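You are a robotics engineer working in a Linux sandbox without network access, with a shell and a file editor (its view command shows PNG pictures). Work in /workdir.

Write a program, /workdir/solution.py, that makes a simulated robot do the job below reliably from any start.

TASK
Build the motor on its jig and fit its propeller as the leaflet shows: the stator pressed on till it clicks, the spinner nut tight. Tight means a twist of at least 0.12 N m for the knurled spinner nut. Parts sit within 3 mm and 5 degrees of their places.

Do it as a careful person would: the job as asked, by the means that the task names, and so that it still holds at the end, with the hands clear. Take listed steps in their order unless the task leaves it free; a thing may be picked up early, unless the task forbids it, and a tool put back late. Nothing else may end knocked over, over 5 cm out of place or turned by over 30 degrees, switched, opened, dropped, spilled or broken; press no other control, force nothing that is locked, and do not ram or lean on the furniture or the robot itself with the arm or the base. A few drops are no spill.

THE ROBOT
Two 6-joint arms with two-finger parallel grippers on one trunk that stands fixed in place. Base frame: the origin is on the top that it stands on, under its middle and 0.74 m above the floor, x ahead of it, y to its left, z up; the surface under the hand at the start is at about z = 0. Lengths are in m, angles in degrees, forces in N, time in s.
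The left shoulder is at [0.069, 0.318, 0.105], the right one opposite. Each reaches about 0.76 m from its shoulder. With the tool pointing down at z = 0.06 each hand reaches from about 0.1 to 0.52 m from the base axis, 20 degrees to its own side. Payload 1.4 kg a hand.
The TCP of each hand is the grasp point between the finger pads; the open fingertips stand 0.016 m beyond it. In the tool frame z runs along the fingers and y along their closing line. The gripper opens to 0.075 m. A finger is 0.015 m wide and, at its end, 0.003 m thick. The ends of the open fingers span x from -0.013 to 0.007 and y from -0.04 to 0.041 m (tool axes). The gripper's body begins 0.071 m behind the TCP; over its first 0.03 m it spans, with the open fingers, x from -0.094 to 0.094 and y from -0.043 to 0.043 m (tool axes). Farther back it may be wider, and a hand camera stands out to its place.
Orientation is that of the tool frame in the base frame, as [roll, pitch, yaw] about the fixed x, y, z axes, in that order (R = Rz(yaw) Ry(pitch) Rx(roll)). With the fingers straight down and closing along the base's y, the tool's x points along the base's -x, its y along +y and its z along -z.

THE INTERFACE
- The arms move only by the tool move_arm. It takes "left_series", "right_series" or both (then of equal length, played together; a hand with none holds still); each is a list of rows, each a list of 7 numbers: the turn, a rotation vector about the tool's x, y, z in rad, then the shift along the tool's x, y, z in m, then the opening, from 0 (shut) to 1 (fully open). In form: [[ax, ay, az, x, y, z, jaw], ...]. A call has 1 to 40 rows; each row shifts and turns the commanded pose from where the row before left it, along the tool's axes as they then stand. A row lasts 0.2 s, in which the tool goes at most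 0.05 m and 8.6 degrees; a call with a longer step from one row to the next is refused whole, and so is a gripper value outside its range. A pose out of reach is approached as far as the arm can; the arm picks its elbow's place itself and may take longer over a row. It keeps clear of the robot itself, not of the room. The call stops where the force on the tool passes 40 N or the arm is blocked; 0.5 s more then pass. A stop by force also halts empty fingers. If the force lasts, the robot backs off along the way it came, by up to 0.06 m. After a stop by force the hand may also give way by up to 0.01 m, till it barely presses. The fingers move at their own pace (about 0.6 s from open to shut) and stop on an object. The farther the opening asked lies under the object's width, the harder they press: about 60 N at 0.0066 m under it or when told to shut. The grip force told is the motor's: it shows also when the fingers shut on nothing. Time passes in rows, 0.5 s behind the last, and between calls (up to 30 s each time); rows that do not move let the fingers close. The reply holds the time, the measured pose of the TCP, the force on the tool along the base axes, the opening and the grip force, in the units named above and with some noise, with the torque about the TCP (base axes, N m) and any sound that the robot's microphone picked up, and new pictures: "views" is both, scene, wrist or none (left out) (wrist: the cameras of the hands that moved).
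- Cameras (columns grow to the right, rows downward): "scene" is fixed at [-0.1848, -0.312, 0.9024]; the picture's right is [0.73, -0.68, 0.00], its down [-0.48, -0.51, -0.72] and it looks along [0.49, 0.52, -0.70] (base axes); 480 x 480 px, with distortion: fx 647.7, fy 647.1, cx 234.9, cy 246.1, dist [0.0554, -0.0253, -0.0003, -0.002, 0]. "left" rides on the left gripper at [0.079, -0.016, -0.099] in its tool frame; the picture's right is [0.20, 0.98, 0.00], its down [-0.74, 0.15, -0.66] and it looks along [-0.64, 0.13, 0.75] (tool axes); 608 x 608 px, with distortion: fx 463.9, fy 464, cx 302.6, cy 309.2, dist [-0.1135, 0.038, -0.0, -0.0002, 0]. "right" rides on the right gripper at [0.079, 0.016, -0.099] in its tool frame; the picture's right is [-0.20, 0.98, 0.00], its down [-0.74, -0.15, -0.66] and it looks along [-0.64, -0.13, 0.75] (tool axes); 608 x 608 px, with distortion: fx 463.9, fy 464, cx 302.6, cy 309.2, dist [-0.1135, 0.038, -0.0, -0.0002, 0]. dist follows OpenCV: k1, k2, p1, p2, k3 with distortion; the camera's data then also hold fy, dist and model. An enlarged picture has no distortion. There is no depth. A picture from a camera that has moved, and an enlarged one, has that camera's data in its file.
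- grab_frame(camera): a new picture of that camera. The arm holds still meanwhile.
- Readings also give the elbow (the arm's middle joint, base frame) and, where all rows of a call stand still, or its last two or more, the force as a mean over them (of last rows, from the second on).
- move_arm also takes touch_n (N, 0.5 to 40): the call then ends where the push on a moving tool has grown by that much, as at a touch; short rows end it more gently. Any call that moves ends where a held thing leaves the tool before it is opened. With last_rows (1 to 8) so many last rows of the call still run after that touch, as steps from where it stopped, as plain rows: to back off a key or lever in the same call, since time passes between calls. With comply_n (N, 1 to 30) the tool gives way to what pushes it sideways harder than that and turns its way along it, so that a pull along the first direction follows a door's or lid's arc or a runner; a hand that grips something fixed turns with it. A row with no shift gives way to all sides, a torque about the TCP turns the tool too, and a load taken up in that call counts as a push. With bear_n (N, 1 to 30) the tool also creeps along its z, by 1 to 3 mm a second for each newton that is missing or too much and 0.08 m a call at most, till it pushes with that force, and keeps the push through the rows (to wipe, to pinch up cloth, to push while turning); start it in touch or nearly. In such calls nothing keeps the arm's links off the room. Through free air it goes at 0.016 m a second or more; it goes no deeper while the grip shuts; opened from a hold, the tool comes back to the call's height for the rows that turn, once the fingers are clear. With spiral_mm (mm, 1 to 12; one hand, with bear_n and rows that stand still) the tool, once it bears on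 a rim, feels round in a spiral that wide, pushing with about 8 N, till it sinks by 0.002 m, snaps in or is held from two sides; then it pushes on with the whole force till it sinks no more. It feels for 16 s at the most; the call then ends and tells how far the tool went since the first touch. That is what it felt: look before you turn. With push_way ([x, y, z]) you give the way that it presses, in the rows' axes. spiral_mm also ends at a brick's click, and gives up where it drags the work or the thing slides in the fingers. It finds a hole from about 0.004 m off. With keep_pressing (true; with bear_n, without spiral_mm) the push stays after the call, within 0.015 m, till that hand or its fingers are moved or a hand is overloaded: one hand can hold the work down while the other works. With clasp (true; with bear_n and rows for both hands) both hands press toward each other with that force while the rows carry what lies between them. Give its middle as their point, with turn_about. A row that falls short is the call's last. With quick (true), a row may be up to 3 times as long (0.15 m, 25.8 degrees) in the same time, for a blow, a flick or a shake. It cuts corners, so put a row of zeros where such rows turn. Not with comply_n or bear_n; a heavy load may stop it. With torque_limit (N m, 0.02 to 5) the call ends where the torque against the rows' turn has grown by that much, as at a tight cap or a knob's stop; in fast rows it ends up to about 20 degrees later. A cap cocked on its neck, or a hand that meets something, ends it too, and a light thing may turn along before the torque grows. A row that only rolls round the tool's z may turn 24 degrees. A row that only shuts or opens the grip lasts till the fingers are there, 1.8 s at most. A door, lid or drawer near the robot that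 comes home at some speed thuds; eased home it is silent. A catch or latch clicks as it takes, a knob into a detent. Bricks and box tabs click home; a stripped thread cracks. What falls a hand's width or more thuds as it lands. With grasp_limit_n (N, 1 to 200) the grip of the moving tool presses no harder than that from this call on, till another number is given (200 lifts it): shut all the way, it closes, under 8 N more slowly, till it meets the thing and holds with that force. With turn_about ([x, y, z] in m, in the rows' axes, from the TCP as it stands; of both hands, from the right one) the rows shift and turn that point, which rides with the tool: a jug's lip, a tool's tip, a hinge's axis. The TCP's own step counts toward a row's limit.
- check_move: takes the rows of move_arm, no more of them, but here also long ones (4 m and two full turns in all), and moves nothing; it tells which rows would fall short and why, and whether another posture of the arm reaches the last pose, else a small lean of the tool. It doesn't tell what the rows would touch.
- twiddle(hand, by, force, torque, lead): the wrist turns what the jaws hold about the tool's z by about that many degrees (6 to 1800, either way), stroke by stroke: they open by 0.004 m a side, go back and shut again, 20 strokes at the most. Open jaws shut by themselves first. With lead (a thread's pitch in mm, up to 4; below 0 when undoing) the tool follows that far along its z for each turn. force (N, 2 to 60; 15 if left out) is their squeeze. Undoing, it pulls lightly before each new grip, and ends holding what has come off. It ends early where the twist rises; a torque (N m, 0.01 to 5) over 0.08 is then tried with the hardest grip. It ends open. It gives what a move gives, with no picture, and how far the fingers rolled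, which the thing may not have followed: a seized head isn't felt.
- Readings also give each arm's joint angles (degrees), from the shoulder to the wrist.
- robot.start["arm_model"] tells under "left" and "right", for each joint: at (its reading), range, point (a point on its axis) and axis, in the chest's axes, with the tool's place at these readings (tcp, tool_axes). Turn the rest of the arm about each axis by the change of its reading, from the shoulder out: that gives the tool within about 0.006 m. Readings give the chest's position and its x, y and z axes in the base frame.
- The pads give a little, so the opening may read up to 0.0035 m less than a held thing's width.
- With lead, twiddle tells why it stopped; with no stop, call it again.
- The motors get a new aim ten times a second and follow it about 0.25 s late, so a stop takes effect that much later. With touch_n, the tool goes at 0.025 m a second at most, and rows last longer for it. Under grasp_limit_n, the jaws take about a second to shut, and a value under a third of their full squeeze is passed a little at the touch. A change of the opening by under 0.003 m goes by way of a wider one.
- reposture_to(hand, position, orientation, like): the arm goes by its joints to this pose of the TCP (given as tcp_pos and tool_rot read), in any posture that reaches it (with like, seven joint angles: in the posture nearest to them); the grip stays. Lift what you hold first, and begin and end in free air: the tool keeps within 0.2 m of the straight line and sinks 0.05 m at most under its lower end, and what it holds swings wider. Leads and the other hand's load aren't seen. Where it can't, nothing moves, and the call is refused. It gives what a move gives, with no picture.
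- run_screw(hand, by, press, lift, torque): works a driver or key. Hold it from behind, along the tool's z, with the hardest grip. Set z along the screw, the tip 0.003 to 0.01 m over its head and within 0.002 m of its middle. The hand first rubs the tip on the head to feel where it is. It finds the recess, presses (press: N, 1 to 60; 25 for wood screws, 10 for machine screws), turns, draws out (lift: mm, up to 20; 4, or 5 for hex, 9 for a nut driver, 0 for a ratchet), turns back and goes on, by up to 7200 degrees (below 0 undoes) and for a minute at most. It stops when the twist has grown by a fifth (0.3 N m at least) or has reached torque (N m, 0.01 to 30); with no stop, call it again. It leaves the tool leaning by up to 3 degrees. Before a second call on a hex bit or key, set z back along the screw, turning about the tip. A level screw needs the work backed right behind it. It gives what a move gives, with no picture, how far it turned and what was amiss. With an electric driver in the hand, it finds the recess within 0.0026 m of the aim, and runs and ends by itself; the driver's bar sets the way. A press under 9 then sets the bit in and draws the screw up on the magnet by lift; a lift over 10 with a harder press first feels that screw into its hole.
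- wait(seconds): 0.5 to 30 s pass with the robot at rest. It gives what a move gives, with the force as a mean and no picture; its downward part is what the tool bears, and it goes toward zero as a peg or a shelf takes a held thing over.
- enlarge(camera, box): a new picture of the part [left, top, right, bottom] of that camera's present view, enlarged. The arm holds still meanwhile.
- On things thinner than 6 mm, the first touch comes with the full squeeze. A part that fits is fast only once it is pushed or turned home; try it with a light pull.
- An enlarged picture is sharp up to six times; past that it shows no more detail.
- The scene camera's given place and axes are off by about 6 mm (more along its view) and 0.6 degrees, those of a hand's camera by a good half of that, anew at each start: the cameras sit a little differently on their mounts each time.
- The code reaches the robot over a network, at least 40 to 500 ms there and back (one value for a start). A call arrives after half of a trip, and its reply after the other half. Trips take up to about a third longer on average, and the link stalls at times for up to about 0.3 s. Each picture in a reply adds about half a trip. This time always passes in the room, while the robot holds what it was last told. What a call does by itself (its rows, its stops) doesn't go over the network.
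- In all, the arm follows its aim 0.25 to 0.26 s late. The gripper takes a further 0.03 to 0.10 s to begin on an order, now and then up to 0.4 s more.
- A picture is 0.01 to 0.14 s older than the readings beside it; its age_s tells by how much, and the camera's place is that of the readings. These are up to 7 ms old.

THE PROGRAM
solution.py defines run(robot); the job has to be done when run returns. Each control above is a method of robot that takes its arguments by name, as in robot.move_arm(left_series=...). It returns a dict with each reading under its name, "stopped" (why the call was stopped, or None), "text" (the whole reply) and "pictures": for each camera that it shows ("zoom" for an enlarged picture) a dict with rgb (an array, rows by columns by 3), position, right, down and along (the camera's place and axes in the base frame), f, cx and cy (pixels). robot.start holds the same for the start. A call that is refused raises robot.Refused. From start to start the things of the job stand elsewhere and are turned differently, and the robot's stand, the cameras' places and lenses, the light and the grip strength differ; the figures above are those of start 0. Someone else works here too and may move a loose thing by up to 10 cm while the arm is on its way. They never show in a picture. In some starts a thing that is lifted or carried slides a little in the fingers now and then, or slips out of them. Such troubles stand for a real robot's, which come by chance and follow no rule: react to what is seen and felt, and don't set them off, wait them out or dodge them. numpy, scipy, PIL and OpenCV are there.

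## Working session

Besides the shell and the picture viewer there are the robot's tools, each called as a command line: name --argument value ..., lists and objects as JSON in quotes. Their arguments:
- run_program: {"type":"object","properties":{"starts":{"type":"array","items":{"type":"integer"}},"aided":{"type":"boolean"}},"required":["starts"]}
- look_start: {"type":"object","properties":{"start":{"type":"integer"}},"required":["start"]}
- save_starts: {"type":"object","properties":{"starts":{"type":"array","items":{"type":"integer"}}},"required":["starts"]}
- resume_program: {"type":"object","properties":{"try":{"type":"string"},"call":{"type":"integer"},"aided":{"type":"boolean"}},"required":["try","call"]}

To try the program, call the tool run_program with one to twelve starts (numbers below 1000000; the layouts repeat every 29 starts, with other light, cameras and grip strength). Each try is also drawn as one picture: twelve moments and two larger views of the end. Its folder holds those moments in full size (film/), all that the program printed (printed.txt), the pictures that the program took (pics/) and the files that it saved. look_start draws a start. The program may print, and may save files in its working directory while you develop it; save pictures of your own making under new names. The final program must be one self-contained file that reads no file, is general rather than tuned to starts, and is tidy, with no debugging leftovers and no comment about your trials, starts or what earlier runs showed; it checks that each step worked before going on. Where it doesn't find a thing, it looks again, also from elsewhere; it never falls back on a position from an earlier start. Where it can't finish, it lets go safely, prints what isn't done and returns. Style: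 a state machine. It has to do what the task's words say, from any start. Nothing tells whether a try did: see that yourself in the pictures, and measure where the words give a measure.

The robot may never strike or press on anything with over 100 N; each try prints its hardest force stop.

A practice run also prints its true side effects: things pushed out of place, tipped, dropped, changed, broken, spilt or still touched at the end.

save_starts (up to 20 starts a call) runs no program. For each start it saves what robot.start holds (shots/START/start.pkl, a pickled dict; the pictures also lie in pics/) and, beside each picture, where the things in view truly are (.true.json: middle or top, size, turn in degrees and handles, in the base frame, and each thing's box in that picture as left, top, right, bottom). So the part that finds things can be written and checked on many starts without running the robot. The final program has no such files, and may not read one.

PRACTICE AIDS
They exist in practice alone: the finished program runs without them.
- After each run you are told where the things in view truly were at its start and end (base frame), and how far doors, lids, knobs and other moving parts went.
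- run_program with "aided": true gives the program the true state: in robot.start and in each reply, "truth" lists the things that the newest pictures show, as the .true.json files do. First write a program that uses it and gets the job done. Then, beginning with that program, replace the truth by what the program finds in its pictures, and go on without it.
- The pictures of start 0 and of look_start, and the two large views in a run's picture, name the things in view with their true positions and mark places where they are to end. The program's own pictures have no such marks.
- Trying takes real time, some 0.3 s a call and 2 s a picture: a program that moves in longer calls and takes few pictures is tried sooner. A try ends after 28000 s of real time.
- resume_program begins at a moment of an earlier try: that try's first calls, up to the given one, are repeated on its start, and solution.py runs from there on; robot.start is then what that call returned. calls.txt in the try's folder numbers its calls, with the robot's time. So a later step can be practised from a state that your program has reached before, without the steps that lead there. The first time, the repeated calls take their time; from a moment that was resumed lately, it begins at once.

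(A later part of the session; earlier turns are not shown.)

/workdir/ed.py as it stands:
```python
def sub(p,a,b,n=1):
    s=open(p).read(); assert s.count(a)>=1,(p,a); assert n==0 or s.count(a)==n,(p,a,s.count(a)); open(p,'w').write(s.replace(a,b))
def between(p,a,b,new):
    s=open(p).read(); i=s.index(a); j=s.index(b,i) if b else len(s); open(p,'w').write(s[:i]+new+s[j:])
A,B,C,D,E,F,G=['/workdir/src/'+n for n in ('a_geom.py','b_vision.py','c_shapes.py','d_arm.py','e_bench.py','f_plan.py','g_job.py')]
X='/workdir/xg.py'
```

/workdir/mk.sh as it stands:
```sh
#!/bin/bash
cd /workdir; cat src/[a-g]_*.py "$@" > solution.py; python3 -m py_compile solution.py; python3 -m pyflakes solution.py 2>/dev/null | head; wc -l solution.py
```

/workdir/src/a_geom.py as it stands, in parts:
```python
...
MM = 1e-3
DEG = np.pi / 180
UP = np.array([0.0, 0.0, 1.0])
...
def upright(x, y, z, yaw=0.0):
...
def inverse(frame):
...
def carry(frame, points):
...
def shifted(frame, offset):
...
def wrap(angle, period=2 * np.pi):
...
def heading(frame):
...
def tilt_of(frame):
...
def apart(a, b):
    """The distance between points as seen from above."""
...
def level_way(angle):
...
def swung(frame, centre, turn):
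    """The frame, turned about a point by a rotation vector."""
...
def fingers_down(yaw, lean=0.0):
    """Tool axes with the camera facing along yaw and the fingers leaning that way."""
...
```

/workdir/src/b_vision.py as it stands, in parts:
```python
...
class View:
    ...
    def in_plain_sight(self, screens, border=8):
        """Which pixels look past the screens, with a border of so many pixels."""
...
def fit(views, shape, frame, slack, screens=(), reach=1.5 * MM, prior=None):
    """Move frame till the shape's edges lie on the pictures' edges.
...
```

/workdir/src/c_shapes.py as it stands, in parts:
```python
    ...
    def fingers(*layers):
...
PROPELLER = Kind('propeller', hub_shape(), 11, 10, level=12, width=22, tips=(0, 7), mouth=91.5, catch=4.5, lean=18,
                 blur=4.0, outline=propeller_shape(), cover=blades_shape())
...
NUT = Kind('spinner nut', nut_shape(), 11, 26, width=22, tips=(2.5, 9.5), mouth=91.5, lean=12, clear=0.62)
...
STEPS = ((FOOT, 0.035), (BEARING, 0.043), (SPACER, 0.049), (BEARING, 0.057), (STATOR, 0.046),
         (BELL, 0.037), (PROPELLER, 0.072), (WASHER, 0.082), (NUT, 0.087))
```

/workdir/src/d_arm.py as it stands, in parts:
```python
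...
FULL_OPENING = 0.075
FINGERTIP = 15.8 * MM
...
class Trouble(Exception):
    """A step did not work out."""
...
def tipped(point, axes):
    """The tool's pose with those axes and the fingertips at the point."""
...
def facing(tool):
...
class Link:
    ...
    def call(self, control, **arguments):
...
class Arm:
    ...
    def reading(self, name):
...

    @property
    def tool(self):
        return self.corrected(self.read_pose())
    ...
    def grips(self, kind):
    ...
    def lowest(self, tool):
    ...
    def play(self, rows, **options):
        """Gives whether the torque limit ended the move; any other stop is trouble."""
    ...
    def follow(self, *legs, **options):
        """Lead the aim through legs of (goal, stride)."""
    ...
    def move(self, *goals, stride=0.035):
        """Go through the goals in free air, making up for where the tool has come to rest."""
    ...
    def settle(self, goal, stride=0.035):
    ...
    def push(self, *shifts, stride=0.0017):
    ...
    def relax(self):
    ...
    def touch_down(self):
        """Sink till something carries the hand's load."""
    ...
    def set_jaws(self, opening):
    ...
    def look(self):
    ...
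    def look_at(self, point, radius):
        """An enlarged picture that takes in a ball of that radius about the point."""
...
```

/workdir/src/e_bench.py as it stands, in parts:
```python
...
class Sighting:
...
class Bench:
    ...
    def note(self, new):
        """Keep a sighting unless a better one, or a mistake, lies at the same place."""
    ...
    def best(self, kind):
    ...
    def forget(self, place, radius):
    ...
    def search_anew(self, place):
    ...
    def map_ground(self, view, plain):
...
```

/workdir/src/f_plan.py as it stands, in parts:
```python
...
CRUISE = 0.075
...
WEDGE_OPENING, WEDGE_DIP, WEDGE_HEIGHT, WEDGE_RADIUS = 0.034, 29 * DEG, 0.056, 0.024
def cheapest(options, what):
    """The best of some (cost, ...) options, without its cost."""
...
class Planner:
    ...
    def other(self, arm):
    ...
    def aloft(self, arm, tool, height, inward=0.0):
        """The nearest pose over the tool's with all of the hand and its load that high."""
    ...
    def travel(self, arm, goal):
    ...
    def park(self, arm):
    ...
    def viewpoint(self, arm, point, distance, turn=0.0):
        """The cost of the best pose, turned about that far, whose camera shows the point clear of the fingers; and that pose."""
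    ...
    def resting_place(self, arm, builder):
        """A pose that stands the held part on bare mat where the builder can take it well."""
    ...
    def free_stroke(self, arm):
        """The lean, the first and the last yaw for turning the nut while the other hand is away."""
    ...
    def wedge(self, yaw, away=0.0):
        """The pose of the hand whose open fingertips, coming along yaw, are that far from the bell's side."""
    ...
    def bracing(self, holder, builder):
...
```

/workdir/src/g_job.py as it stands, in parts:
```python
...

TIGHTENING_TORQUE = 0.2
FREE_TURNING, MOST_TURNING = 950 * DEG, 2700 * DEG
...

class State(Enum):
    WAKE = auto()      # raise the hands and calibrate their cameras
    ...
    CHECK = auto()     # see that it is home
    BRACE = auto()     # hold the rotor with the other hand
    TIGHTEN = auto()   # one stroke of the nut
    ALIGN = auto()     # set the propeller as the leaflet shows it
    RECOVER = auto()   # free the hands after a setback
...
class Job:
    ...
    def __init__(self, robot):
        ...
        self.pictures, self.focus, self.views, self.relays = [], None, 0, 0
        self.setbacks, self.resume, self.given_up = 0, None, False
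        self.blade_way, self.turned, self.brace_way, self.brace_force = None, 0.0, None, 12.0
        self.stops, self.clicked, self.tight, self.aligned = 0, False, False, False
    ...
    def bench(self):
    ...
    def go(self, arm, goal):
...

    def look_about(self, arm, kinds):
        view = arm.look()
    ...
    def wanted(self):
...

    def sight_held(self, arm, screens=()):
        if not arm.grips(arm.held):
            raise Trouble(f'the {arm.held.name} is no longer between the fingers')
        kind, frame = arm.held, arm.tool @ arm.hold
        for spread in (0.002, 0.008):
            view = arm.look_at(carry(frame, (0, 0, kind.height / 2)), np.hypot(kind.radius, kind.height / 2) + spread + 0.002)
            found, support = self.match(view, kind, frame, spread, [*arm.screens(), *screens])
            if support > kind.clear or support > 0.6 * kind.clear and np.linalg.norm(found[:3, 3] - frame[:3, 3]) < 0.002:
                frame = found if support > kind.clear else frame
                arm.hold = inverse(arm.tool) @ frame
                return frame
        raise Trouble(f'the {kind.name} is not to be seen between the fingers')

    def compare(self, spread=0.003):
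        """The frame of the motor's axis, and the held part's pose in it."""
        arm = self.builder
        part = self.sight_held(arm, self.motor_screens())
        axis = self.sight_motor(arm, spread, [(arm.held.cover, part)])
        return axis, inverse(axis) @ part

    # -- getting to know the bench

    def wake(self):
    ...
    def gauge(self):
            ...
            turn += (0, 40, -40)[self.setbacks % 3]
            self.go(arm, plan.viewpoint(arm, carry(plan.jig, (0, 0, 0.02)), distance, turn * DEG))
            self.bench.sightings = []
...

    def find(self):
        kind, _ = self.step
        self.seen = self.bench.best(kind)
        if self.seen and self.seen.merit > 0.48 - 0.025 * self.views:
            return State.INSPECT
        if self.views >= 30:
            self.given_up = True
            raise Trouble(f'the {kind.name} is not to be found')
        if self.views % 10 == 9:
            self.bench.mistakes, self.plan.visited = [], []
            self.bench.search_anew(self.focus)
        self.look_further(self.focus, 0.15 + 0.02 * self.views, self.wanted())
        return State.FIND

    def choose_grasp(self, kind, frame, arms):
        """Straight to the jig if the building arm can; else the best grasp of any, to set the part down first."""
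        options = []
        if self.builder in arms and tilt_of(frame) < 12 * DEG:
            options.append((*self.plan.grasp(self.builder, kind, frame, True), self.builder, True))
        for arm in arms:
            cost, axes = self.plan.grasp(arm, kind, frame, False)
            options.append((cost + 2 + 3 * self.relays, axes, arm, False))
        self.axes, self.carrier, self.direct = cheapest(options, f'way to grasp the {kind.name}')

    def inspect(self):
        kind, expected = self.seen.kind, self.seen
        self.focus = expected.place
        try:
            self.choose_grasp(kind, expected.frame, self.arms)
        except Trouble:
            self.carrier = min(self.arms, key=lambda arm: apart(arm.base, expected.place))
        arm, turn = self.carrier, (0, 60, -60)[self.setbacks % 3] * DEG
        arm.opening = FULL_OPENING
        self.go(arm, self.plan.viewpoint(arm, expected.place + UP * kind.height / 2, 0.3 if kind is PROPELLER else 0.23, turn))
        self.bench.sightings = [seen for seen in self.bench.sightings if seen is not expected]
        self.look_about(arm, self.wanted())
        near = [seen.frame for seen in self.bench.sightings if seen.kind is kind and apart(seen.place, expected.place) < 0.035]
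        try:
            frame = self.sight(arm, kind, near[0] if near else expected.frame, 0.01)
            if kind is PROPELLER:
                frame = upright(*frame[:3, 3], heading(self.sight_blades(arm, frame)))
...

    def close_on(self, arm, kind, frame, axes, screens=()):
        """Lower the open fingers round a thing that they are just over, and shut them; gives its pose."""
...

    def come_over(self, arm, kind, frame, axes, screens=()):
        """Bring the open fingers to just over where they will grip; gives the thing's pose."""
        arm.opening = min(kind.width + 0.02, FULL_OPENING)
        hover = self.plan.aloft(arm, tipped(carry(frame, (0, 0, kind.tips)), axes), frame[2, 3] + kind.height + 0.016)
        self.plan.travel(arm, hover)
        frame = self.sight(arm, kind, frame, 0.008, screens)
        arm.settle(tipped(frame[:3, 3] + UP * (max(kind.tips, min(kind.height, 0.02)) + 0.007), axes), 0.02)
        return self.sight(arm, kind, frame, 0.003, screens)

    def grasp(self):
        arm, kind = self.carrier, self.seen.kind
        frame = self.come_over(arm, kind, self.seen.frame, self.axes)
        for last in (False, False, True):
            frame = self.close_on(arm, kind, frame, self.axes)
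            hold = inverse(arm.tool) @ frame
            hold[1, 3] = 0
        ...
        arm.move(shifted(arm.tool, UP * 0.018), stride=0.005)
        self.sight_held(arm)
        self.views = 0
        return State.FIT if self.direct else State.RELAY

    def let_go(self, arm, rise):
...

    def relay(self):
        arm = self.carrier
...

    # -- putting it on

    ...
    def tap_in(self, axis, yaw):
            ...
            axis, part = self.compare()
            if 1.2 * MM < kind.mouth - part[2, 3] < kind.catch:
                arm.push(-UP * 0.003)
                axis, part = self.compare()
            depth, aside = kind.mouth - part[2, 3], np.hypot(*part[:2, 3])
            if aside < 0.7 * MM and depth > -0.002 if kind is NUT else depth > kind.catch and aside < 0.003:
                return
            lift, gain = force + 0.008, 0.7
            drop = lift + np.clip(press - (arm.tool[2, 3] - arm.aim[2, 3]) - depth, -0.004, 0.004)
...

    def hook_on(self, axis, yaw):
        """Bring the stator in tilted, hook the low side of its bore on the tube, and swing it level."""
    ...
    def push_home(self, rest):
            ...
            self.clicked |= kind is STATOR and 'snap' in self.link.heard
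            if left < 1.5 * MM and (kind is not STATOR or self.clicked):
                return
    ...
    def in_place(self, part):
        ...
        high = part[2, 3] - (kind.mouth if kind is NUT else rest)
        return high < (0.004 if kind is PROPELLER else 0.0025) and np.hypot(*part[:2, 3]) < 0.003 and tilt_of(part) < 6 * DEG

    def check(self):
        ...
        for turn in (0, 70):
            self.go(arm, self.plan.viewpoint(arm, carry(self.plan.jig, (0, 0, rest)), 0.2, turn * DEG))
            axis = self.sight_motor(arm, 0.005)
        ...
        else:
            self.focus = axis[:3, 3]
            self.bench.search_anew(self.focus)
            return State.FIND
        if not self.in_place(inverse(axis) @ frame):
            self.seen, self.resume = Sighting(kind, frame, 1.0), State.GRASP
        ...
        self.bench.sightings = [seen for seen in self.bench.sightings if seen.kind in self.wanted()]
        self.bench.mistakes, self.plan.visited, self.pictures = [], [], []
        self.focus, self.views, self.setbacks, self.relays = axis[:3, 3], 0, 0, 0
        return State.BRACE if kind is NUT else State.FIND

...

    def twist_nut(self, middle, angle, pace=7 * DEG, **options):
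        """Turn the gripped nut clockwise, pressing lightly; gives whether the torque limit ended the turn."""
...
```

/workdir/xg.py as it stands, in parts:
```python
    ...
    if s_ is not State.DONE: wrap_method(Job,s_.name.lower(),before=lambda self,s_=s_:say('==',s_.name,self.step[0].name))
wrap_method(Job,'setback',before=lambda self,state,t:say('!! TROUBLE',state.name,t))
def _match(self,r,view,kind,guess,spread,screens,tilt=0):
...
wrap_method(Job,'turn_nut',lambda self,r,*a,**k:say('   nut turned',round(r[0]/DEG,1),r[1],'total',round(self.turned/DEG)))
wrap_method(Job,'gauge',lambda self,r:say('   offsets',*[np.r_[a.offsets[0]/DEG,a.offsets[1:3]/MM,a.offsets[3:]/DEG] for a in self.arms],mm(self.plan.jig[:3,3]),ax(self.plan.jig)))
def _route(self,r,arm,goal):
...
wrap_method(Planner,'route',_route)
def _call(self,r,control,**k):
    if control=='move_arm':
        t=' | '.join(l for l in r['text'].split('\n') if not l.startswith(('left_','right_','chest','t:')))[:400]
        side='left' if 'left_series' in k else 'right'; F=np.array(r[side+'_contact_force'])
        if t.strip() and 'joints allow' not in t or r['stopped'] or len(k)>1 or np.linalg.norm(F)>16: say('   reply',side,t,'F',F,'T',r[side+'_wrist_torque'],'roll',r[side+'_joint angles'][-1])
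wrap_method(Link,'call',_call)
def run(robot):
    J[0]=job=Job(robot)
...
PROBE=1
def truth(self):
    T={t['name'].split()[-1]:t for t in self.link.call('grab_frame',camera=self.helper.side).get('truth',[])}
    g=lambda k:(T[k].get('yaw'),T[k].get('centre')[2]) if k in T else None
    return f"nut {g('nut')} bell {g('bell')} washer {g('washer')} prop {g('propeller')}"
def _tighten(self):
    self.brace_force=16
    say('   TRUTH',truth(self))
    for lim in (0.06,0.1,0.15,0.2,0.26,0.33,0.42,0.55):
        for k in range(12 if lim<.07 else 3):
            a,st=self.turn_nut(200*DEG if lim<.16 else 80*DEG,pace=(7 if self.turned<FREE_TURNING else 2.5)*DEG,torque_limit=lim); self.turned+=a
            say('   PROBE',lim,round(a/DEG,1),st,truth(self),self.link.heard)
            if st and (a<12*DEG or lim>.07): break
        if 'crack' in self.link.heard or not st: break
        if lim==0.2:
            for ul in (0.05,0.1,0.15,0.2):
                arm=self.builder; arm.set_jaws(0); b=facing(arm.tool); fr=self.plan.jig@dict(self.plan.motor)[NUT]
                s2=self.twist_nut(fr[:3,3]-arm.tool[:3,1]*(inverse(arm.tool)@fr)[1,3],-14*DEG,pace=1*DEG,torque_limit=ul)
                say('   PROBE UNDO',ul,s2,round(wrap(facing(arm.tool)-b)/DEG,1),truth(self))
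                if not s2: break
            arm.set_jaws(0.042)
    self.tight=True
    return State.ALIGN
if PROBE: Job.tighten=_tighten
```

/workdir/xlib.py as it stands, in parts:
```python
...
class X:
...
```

```bash
cd /workdir; cat > /tmp/p2.py <<'EOF'
exec(open('ed.py').read())
between(G,"TIGHTENING_TORQUE = 0.2","class State",'''TIGHTENING_TORQUE, BRACING_FORCE = 0.2, 18.0
RUNNING_DOWN = 1550 * DEG
MOST_SETBACKS, MOST_VIEWS, MOST_STROKES = 8, 30, 45


''')
sub(G,'''    BRACE = auto()     # hold the rotor with the other hand
    TIGHTEN = auto()   # one stroke of the nut
''','''    SCREW = auto()     # one stroke of running the nut down
    BRACE = auto()     # hold the rotor with the other hand
    TIGHTEN = auto()   # one stroke of the nut against the held rotor
''')
between(G,"        self.blade_way, self.turned, self.brace_way","    @property\n    def bench",'''        self.blade_way, self.turned, self.brace_yaw, self.stroke, self.strokes = None, 0.0, None, None, []
        self.clicked, self.tight, self.aligned = False, False, False

    def run(self):
        state = State.WAKE
        while state is not State.DONE:
            try:
                state = getattr(self, state.name.lower())()
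            except (Trouble, ValueError, RuntimeError) as trouble:
                state = self.setback(state, trouble)

''')
sub(G,'''    def look_about(self''','''    def go_and_face(self, arm, point, distance, turn=0.0):
        self.go(arm, cheapest([self.plan.viewpoint(arm, point, distance, turn)], 'place to look from'))

    def look_about(self''')
between(G,"    def sight_held(self","    def compare(self",'''    def sight_held(self, arm, screens=()):
        """Measure the held part, which may have slid or swung between the fingers."""
        if not arm.grips(arm.held):
            raise Trouble(f'the {arm.held.name} is no longer between the fingers')
        kind, frame, screens = arm.held, arm.tool @ arm.hold, [*arm.screens(), *screens]
        for spread in (0.002, 0.008):
            view = arm.look_at(carry(frame, (0, 0, kind.height / 2)), np.hypot(kind.radius, kind.height / 2) + spread + 0.002)
            found, support = self.match(view, kind, frame, spread, screens)
            if support > kind.clear:
                break
            if support > 0.6 * kind.clear and np.linalg.norm(found[:3, 3] - frame[:3, 3]) < 0.002:
                return frame
        else:
            pivot, hinge = carry(arm.tool, (0, 0, 0.012)), arm.tool[:3, 1]
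            swings = [swung(frame, pivot, hinge * angle * DEG) for angle in (-50, -36, -23, -11, 11, 23, 36, 50)]
            found, support = max((self.match(view, kind, guess, 0.005, screens, 0.12) for guess in swings), key=lambda fit: fit[1])
            if support < kind.clear:
                raise Trouble(f'the {kind.name} is not to be seen between the fingers')
        arm.hold = inverse(arm.tool) @ found
        return found

''')
sub(G,"self.go(arm, plan.viewpoint(arm, carry(plan.jig, (0, 0, 0.02)), distance, turn * DEG))","self.go_and_face(arm, carry(plan.jig, (0, 0, 0.02)), distance, turn * DEG)")
between(G,"    def find(self):","    def close_on(",'''    def find(self):
        kind, _ = self.step
        if self.views >= MOST_VIEWS:
            self.given_up = True
            raise Trouble(f'the {kind.name} is not to be found')
        self.seen = self.bench.best(kind)
        if self.seen and self.seen.merit > 0.48 - 0.025 * self.views:
            return State.INSPECT
        if self.views % 10 == 9:
            self.bench.mistakes, self.plan.visited = [], []
            self.bench.search_anew(self.focus)
        self.bench.doubt = 0.003 if self.views < 6 else 0.02
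        self.look_further(self.focus, 0.15 + 0.02 * self.views, self.wanted() if self.views < 6 else [kind])
        return State.FIND

    def choose_grasp(self, kind, frame, arms):
        """Straight to the jig if the building arm can; else the best grasp of any, to set the part down first."""
        options = []
        if self.builder in arms and tilt_of(frame) < 12 * DEG:
            options.append((*self.plan.grasp(self.builder, kind, frame, True), self.builder, True))
        for arm in arms:
            cost, axes = self.plan.grasp(arm, kind, frame, False)
            options.append((cost + 2 + 3 * self.relays, axes, arm, False))
        self.axes, self.carrier, self.direct = cheapest(options, f'way to grasp the {kind.name}')

    def inspect(self):
        kind, expected = self.seen.kind, self.seen
        self.focus, turn = expected.place, (0, 60, -60)[self.setbacks % 3] * DEG
        try:
            self.choose_grasp(kind, expected.frame, self.arms)
        except Trouble:
            self.carrier = min(self.arms, key=lambda arm: apart(arm.base, expected.place))
        options = []
        for arm in self.arms:
            arm.opening = FULL_OPENING
            cost, tool = self.plan.viewpoint(arm, expected.place + UP * kind.height / 2, 0.3 if kind is PROPELLER else 0.23, turn)
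            options.append((cost + 4 * (arm is not self.carrier), arm, tool))
        try:
            arm, tool = cheapest(options, f'place to look at the {kind.name} from')
        except Trouble:
            return self.discard(expected)
        self.go(arm, tool)
        self.bench.sightings = [seen for seen in self.bench.sightings if seen is not expected]
        self.look_about(arm, self.wanted())
        near = [seen.frame for seen in self.bench.sightings if seen.kind is kind and apart(seen.place, expected.place) < 0.035]
        try:
            frame = self.sight(arm, kind, near[0] if near else expected.frame, 0.01)
            if kind is PROPELLER:
                frame = upright(*frame[:3, 3], heading(self.sight_blades(arm, frame)))
        except Trouble:
            return self.discard(expected)
        if kind is PROPELLER and self.blade_way is None:
            self.blade_way = np.round((heading(frame) - heading(self.plan.jig)) / (np.pi / 2)) * np.pi / 2
        self.seen = Sighting(kind, frame, 1.0)
        self.bench.forget(self.seen.place, 0.015)
        self.bench.note(self.seen)
        self.choose_grasp(kind, frame, self.arms)
        return State.GRASP

    def discard(self, sighting):
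        """The part is not where it seemed to be: it has been moved, or it never was there."""
        self.bench.forget(sighting.place, 0.02)
        self.bench.mistakes.append(Sighting(sighting.kind, sighting.frame, min(sighting.merit, 0.55)))
        self.bench.search_anew(sighting.place)
        self.views += 1
        return State.FIND

''')
between(G,"    def come_over(self","        for last in (False, False, True)",'''    def come_over(self, arm, kind, frame, axes, screens=()):
        """Bring the open fingers to just over where they will grip; gives the thing's pose."""
        hover = self.plan.aloft(arm, tipped(carry(frame, (0, 0, kind.tips)), axes), frame[2, 3] + kind.height + 0.016)
        self.plan.travel(arm, hover)
        frame = self.sight(arm, kind, frame, 0.008, screens)
        arm.settle(tipped(frame[:3, 3] + UP * (max(kind.tips, min(kind.height, 0.02)) + 0.007), axes), 0.02)
        return self.sight(arm, kind, frame, 0.003, screens)

    def grasp(self):
        arm, kind = self.carrier, self.seen.kind
        self.plan.grasps_tried.append((arm, self.seen.place, facing(self.axes)))
        self.plan.park(self.plan.other(arm))
        arm.opening = min(kind.width + 0.02, FULL_OPENING)
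        frame = self.come_over(arm, kind, self.seen.frame, self.axes)
''')
sub(G,'''        self.sight_held(arm)
        self.views = 0
''','''        self.sight_held(arm)
        self.plan.grasps_tried.pop()
        self.views = 0
''')
between(G,"    def relay(self):","    # -- putting it on",'''    def set_down(self, arm):
        """Stand the held part on bare mat, looking at the place first."""
        kind, goal = arm.held, None
        for _ in range(3):
            before, goal = goal, self.plan.resting_place(arm, self.builder)
            if before is not None and apart(before[:3, 3], goal[:3, 3]) < 0.03:
                break
            self.go(arm, self.plan.aloft(arm, goal, CRUISE))
            try:
                self.sight_held(arm)
            except Trouble:
                if not arm.grips(kind):
                    raise
            view = arm.look()
            self.bench.map_ground(view, view.in_plain_sight([*arm.screens(), (kind.cover, arm.tool @ arm.hold)], 24))
        arm.settle(shifted(goal, UP * 0.014), 0.015)
        arm.touch_down()
        frame = arm.tool @ arm.hold
        self.let_go(arm, kind.height + 0.01)
        return upright(*frame[:2, 3], 0, heading(frame))

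    def relay(self):
        kind = self.carrier.held
        self.seen = Sighting(kind, self.set_down(self.carrier), 1.0)
        self.bench.note(self.seen)
        self.relays += 1
        if self.relays > 4:
            raise Trouble(f'the {kind.name} cannot be taken so that it can be fitted')
        return State.INSPECT

''')
between(G,'''            if 1.2 * MM < kind.mouth - part[2, 3] < kind.catch:''',"            if aside < 0.7 * MM",'''            if 1.2 * MM < kind.mouth - part[2, 3] < kind.catch:
                arm.push(-UP * 0.003)
                axis, part = self.compare()
            if kind is PROPELLER and kind.mouth - part[2, 3] < kind.catch and arm.tool[2, 3] - arm.aim[2, 3] > press - force + 0.0025:
                part = self.resting_on(axis, part, kind.mouth)
            depth, aside = kind.mouth - part[2, 3], np.hypot(*part[:2, 3])
''')
sub(G,'''    def hook_on(self''','''    def resting_on(self, axis, part, height):
        """A picture tells a part's direction better than its distance: move it along the line of sight to that height."""
        line = part[:3, 3] - carry(inverse(axis) @ self.builder.tool, self.builder.mount[:3, 3])
        return shifted(part, line * (height - part[2, 3]) / line[2])

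    def hook_on(self''')
sub(G,"if left < 1.5 * MM and (kind","if left < kind.blur and (kind")
sub(G,"return high < (0.004 if kind is PROPELLER else 0.0025) and","return high < kind.blur + 0.001 and")
sub(G,"self.go(arm, self.plan.viewpoint(arm, carry(self.plan.jig, (0, 0, rest)), 0.2, turn * DEG))","self.go_and_face(arm, carry(self.plan.jig, (0, 0, rest)), 0.2, turn * DEG)")
sub(G,'''            self.focus = axis[:3, 3]
            self.bench.search_anew(self.focus)
            return State.FIND
''','''            self.bench.search_anew(axis[:3, 3])
            self.resume = State.FIND
            raise Trouble(f'the {kind.name} is not to be seen on the motor')
''')
sub(G,'''        self.bench.mistakes, self.plan.visited, self.pictures = [], [], []
''','''        self.bench.mistakes, self.pictures = [], []
        self.plan.visited, self.plan.grasps_tried, self.plan.shyness = [], [], 0.0
''')
sub(G,"return State.BRACE if kind is NUT else State.FIND","return State.SCREW if kind is NUT else State.FIND")
between(G,"    def twist_nut(self","def run(robot)",'''    def twist_nut(self, middle, angle, pace=7 * DEG, press=0.008, **options):
        """Turn the gripped nut clockwise, pressing lightly; gives whether the torque limit ended the turn."""
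        arm = self.builder
        start = shifted(arm.tool, -UP * press)
        arm.follow((start, 0.003))
        turns = np.linspace(0, -angle, int(abs(angle) / pace) + 2)[1:]
        stopped = arm.follow(*((swung(start, middle, UP * turn), 0.02) for turn in turns), **options)
        arm.relax()
        return stopped

    def turn_nut(self, stroke, angle=np.inf, **options):
        """Grip the nut, turn it clockwise by up to that angle, and let go; gives how far it went and whether it was stopped."""
        arm, screens, (lean, first, last) = self.builder, self.motor_screens(NUT), stroke
        angle = min(angle, first - last)
        first = (first + last + angle) / 2
        axes, frame = fingers_down(first, lean), self.plan.jig @ dict(self.plan.motor)[NUT]
        arm.opening = NUT.width + 0.014
        if np.linalg.norm(arm.tool[:3, 3] - carry(frame, (0, 0, 0.022))) < 0.015:
            azimuth = arm.azimuth(frame[:3, 3])
            now = first + wrap(facing(arm.tool) - azimuth) - wrap(first - azimuth)
            yaws = np.linspace(now, first, int(abs(first - now) / (7 * DEG)) + 2)
            arm.move(*(tipped(carry(frame, (0, 0, NUT.tips + 0.003)), fingers_down(yaw, lean)) for yaw in yaws))
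        else:
            frame = self.come_over(arm, NUT, frame, axes, screens)
        frame = self.close_on(arm, NUT, frame, axes, screens)
        self.remember(NUT, frame)
        before, middle = facing(arm.tool), frame[:3, 3] - arm.tool[:3, 1] * (inverse(arm.tool) @ frame)[1, 3]
        stopped = self.twist_nut(middle, angle, torque_limit=TIGHTENING_TORQUE, **options)
        arm.set_jaws(NUT.width + 0.014)
        return wrap(before - facing(arm.tool) - angle / 2) + angle / 2, stopped

    def screw(self):
        """Pressing keeps the rotor from turning along until the nut is down."""
        if self.turned >= RUNNING_DOWN:
            return State.BRACE
        self.plan.park(self.helper)
        angle, stopped = self.turn_nut(self.plan.free_stroke(self.builder), RUNNING_DOWN - self.turned + 30 * DEG, press=0.011)
        self.turned += angle
        return State.BRACE if stopped else State.SCREW

    def look_down(self):
        """Measure the motor from above; gives the propeller's turn on the jig."""
        arm, plan = self.builder, self.plan
        arm.move(plan.aloft(arm, arm.tool, 0.125), stride=0.02)
        self.go_and_face(arm, carry(plan.jig, (0, 0, 0.08)), 0.22, (0, 60, -60)[self.setbacks % 3] * DEG)
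        axis = self.sight_motor(arm, 0.005)
        self.remember(NUT, self.sight(arm, NUT, axis @ upright(0, 0, dict(plan.motor)[NUT][2, 3]), 0.004, self.motor_screens(NUT)))
        frame = self.sight_blades(arm, axis @ upright(0, 0, dict(STEPS)[PROPELLER]), self.motor_screens(PROPELLER))
        self.remember(PROPELLER, frame)
        return heading(inverse(plan.jig) @ frame)

    def set_blades(self, goal, tolerance):
        """The nut, once it is down, turns the rotor and the propeller along; it is only ever turned clockwise."""
        for _ in range(6):
            miss = (self.look_down() - goal + tolerance) % np.pi - tolerance
            if miss < tolerance:
                return
            self.turn_nut(self.plan.free_stroke(self.builder), miss, pace=(5 if miss > 30 * DEG else 2) * DEG, press=0.004)
        raise Trouble('the propeller does not turn along with the nut')

    def brace(self):
        """Press the open fingertips of the other hand on the bell's side, between the blades."""
        arm, plan = self.helper, self.plan
        arm.opening = WEDGE_OPENING
        yaw, self.stroke = plan.bracing(arm, self.builder)
        self.set_blades(yaw - heading(plan.jig), 15 * DEG)
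        jig, motor = plan.jig, plan.motor
        try:
            self.go_and_face(arm, carry(jig, (0, 0, 0.04)), 0.22, (0, 40, -40)[self.setbacks % 3] * DEG)
            self.sight_motor(arm, 0.012)
            start, near, touch = (plan.wedge(yaw, away) for away in (0.045, 0.009, 0.0))
        finally:
            plan.jig, plan.motor = jig, motor
        plan.travel(arm, plan.aloft(arm, start, CRUISE - 0.02))
        arm.settle(start, 0.008)
        self.brace_yaw, self.strokes = yaw, []
        arm.settle(near, 0.006)
        arm.play([np.zeros(6)] * 14, bear_n=BRACING_FORCE, push_way=(level_way(yaw) @ arm.tool[:3, :3]).tolist(), keep_pressing=True)
        miss = carry(arm.tool, (0, 0, FINGERTIP)) - carry(touch, (0, 0, FINGERTIP))
        if abs(miss @ level_way(yaw)) > 0.01 or np.linalg.norm(miss) > 0.015:
            raise Trouble('the fingertips do not rest on the bell')
        return State.TIGHTEN

    def release_brace(self):
        if self.brace_yaw is not None:
            arm, yaw, self.brace_yaw = self.helper, self.brace_yaw, None
            back = shifted(arm.tool, UP * 0.005 - level_way(yaw) * 0.045)
            arm.move(back, self.plan.aloft(arm, back, CRUISE), stride=0.01)

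    def tighten(self):
        """The nut is tight when it stops the hand twice running, and hardly moves the second time."""
        before = self.helper.tool[:3, 3]
        angle, stopped = self.turn_nut(self.stroke, pace=2.5 * DEG)
        self.strokes.append(stopped)
        if np.linalg.norm(self.helper.tool[:3, 3] - before) > 0.01:
            raise Trouble('the hand has slipped on the bell')
        if self.strokes[-2:] == [True, True] and angle < 12 * DEG:
            self.tight = True
            return State.ALIGN
        if len(self.strokes) > MOST_STROKES or sum(self.strokes) > 6:
            raise Trouble('the nut does not come tight')
        return State.TIGHTEN

    def align(self):
        self.release_brace()
        self.plan.park(self.helper)
        self.set_blades(self.blade_way, 3 * DEG)
        self.aligned = True
        if dict(self.plan.motor)[NUT][2, 3] > dict(STEPS)[NUT] + 0.0025:
            self.tight, self.aligned, self.resume = False, False, State.BRACE
            raise Trouble('the nut has stopped before it is down')
        return State.FINISH

    # -- setbacks and the end

    def setback(self, state, trouble):
        print(f'{state.name}: {trouble}')
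        self.setbacks += 1
        if isinstance(trouble, Blocked):
            self.plan.shyness += 0.012
        if state is State.FINISH:
            self.last_resorts += 1
            return State.FINISH if self.last_resorts < 4 else self.report()
        if self.resume is None:
            self.resume = {State.INSPECT: State.FIND, State.GRASP: State.FIND, State.RELAY: State.FIND,
                           State.FIT: State.CHECK, State.TIGHTEN: State.BRACE}.get(state, state)
        return State.FINISH if self.given_up or self.setbacks > MOST_SETBACKS else State.RECOVER

    def back_off(self, arm):
        """Rise clear of the work; gives whether the hand still has a part."""
        if arm.held and arm.grips(arm.held):
            arm.relax()
            arm.move(self.plan.aloft(arm, arm.tool, arm.lowest(arm.tool) + 0.03), stride=0.004)
            return True
        if arm.held:
            self.focus = arm.tool[:3, 3]
            self.bench.search_anew(self.focus)
        if not arm.parked:
            self.let_go(arm, 0.03)
        return False

    def recover(self):
        """A part still in the hand is set down and taken anew."""
        self.release_brace()
        for arm in self.arms:
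            if self.back_off(arm):
                self.carrier, self.resume = arm, State.FIT if self.resume is State.FIT else State.RELAY
        state, self.resume = self.resume, None
        return state

    def finish(self):
        """Leave both hands empty and clear; a part that cannot be carried off is set down where it is."""
        self.release_brace()
        for arm in self.arms:
            if self.last_resorts == 0 and self.back_off(arm):
                self.set_down(arm)
            elif arm.held:
                arm.touch_down()
                self.let_go(arm, 0.03)
        for arm in self.arms:
            self.plan.park(arm)
        return self.report()

    def report(self):
        undone = [f'fit the {kind.name}' for kind, _ in STEPS[len(self.plan.motor):]]
        undone += [] if self.tight else ['tighten the nut']
        undone += [] if self.aligned else ['set the propeller square']
        print('Not done: ' + ', '.join(undone) if undone else 'The motor is built and its nut is tight.')
        return State.DONE


''')
sub(G,"self.setbacks, self.resume, self.given_up = 0, None, False","self.setbacks, self.resume, self.given_up, self.last_resorts = 0, None, False, 0")
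# dev wrappers
between(X,"def _call(self","wrap_method(Link",'''def _call(self,r,control,**k):
    if control=='move_arm':
        t=' | '.join(l for l in r['text'].split('\\n') if not l.startswith(('left_','right_','chest','t:')) and 'joints allow' not in l)[:400]
        side='left' if 'left_series' in k else 'right'; F=np.array(r[side+'_contact_force'])
        if t.strip() or r['stopped'] or len(k)>1 or np.linalg.norm(F)>16: say('   reply',side,t,'F',F,'T',r[side+'_wrist_torque'],'roll',r[side+'_joint angles'][-1])
''')
sub(X,"say('!! TROUBLE',state.name,t))","say('!! TROUBLE',state.name,t,'' if isinstance(t,Trouble) else traceback.format_exc()))")
sub(X,"wrap_method(Job,'gauge'","""wrap_method(Planner,'viewpoint',lambda self,r,arm,*a:r[0]>4 and say('   viewpoint cost',arm.side,round(r[0],1)))
def _wedge(self,*a):
    h=self.helper; tips=carry(inverse(self.plan.jig),carry(h.tool,(0,0,FINGERTIP)))
    say('   wedge tips',mm(tips),'r',mm(np.hypot(*tips[:2])),'dip',round(-np.arcsin(h.tool[2,2])/DEG,1),'roll',round(np.arcsin(h.tool[2,1])/DEG,1),'low',mm(h.lowest(h.tool)),'w',mm(h.reading('grip_width')),'F',h.reading('contact_force'),'T',h.reading('wrist_torque'),'stroke',np.round(np.array(self.stroke or 0)/DEG))
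wrap_method(Job,'tighten',_wedge,_wedge)
wrap_method(Job,'gauge'""")
between(X,"def _tighten(self):",None,'''def _tighten(self):
    global TIGHTENING_TORQUE
    say('   TRUTH',truth(self)); _wedge(self); keep=TIGHTENING_TORQUE
    for lim in (0.06,0.1,0.15,0.2,0.26,0.33,0.42,0.55)[:PROBE]:
        TIGHTENING_TORQUE=lim
        for k in range(30 if lim<.07 else 2):
            a,st=self.turn_nut(self.stroke,pace=2.5*DEG)
            say('   PROBE',lim,round(a/DEG,1),st,truth(self),self.link.heard); _wedge(self)
            if st and (a<12*DEG or lim>.07): break
        if 'crack' in self.link.heard or not st: break
        if lim==0.2:
            for ul in (0.05,0.1,0.15,0.2):
                arm=self.builder; arm.set_jaws(0); b=facing(arm.tool); fr=self.plan.jig@dict(self.plan.motor)[NUT]
                s2=self.twist_nut(fr[:3,3]-arm.tool[:3,1]*(inverse(arm.tool)@fr)[1,3],-10*DEG,pace=1*DEG,torque_limit=ul)
                say('   PROBE UNDO',ul,s2,round(wrap(facing(arm.tool)-b)/DEG,1),truth(self))
                if not s2: break
            arm.set_jaws(0.036)
    self.tight=True; TIGHTENING_TORQUE=keep
    return State.ALIGN
if PROBE:
    Job.tighten=_tighten
    wrap_method(Job,'screw',lambda self,r:say('   TRUTH',truth(self)))
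''')
sub(X,"PROBE=1","PROBE=8")
sub(X,"self.link.call('grab_frame',camera=self.helper.side).get('truth',[])","[t for c in ('scene',self.builder.side) for t in self.link.call('grab_frame',camera=c).get('truth',[])]")
EOF
python3 /tmp/p2.py; ./mk.sh xg.py; grep -n "would meet\|fell short\|short" runs/024_start1/out.txt | head -5; grep -n "joints allow" runs/024_start4/out.txt | head -2
```

```text
2341 solution.py
458: 751.3    reply left left joints allow a turn about the tool's z of: [180.0, -60.0] F [-3.7 15.5  5. ] T [0.02, -0.07, 0.03] roll 55.3
465: 773.9    reply right right joints allow a turn about the tool's z of: [20.0, -220.0] F [1.8 0.4 6.3] T [-0.15, -0.02, 0.07] roll 92.8
```

```bash
cd /workdir; ls; wc -l src/*.py xg.py; cat mk.sh; ls runs | tail -12
```

```text
__pycache__
dev.py
dv.py
e1.py
e10.py
e11.py
e12.py
e13.py
e14.py
e15.py
e16.py
e17.py
e2.py
e3.py
e4.py
e5.py
e6.py
e7.py
e8.py
e9.py
ed.py
kin_test.py
mk.sh
mont.py
old
pics
runs
shots
solution.py
src
start0
t1.py
t10.py
t11.py
t12.py
t13.py
t14.py
t15.py
t16.py
t17.py
t18.py
t19.py
t2.py
t20.py
t21.py
t22.py
t23.py
t24.py
t25.py
t26.py
t27.py
t28.py
t3.py
t30.py
t31.py
t32.py
t33.py
t34.py
t35.py
t36.py
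t37.py
t38.py
t39.py
t4.py
t40.py
t5.py
t6.py
t7.py
t8.py
t9.py
v
xd.py
xe.py
xg.py
xl.py
xlib.py
   147 src/a_geom.py
   431 src/b_vision.py
   214 src/c_shapes.py
   266 src/d_arm.py
   160 src/e_bench.py
   286 src/f_plan.py
   744 src/g_job.py
    93 xg.py
  2341 total
#!/bin/bash
cd /workdir; cat src/[a-g]_*.py "$@" > solution.py; python3 -m py_compile solution.py; python3 -m pyflakes solution.py 2>/dev/null | head; wc -l solution.py
022_start0
023_start1
023_start13
023_start14
023_start4
023_start5
023_start8
024_start1
024_start15
024_start17
024_start4
025_start5
```

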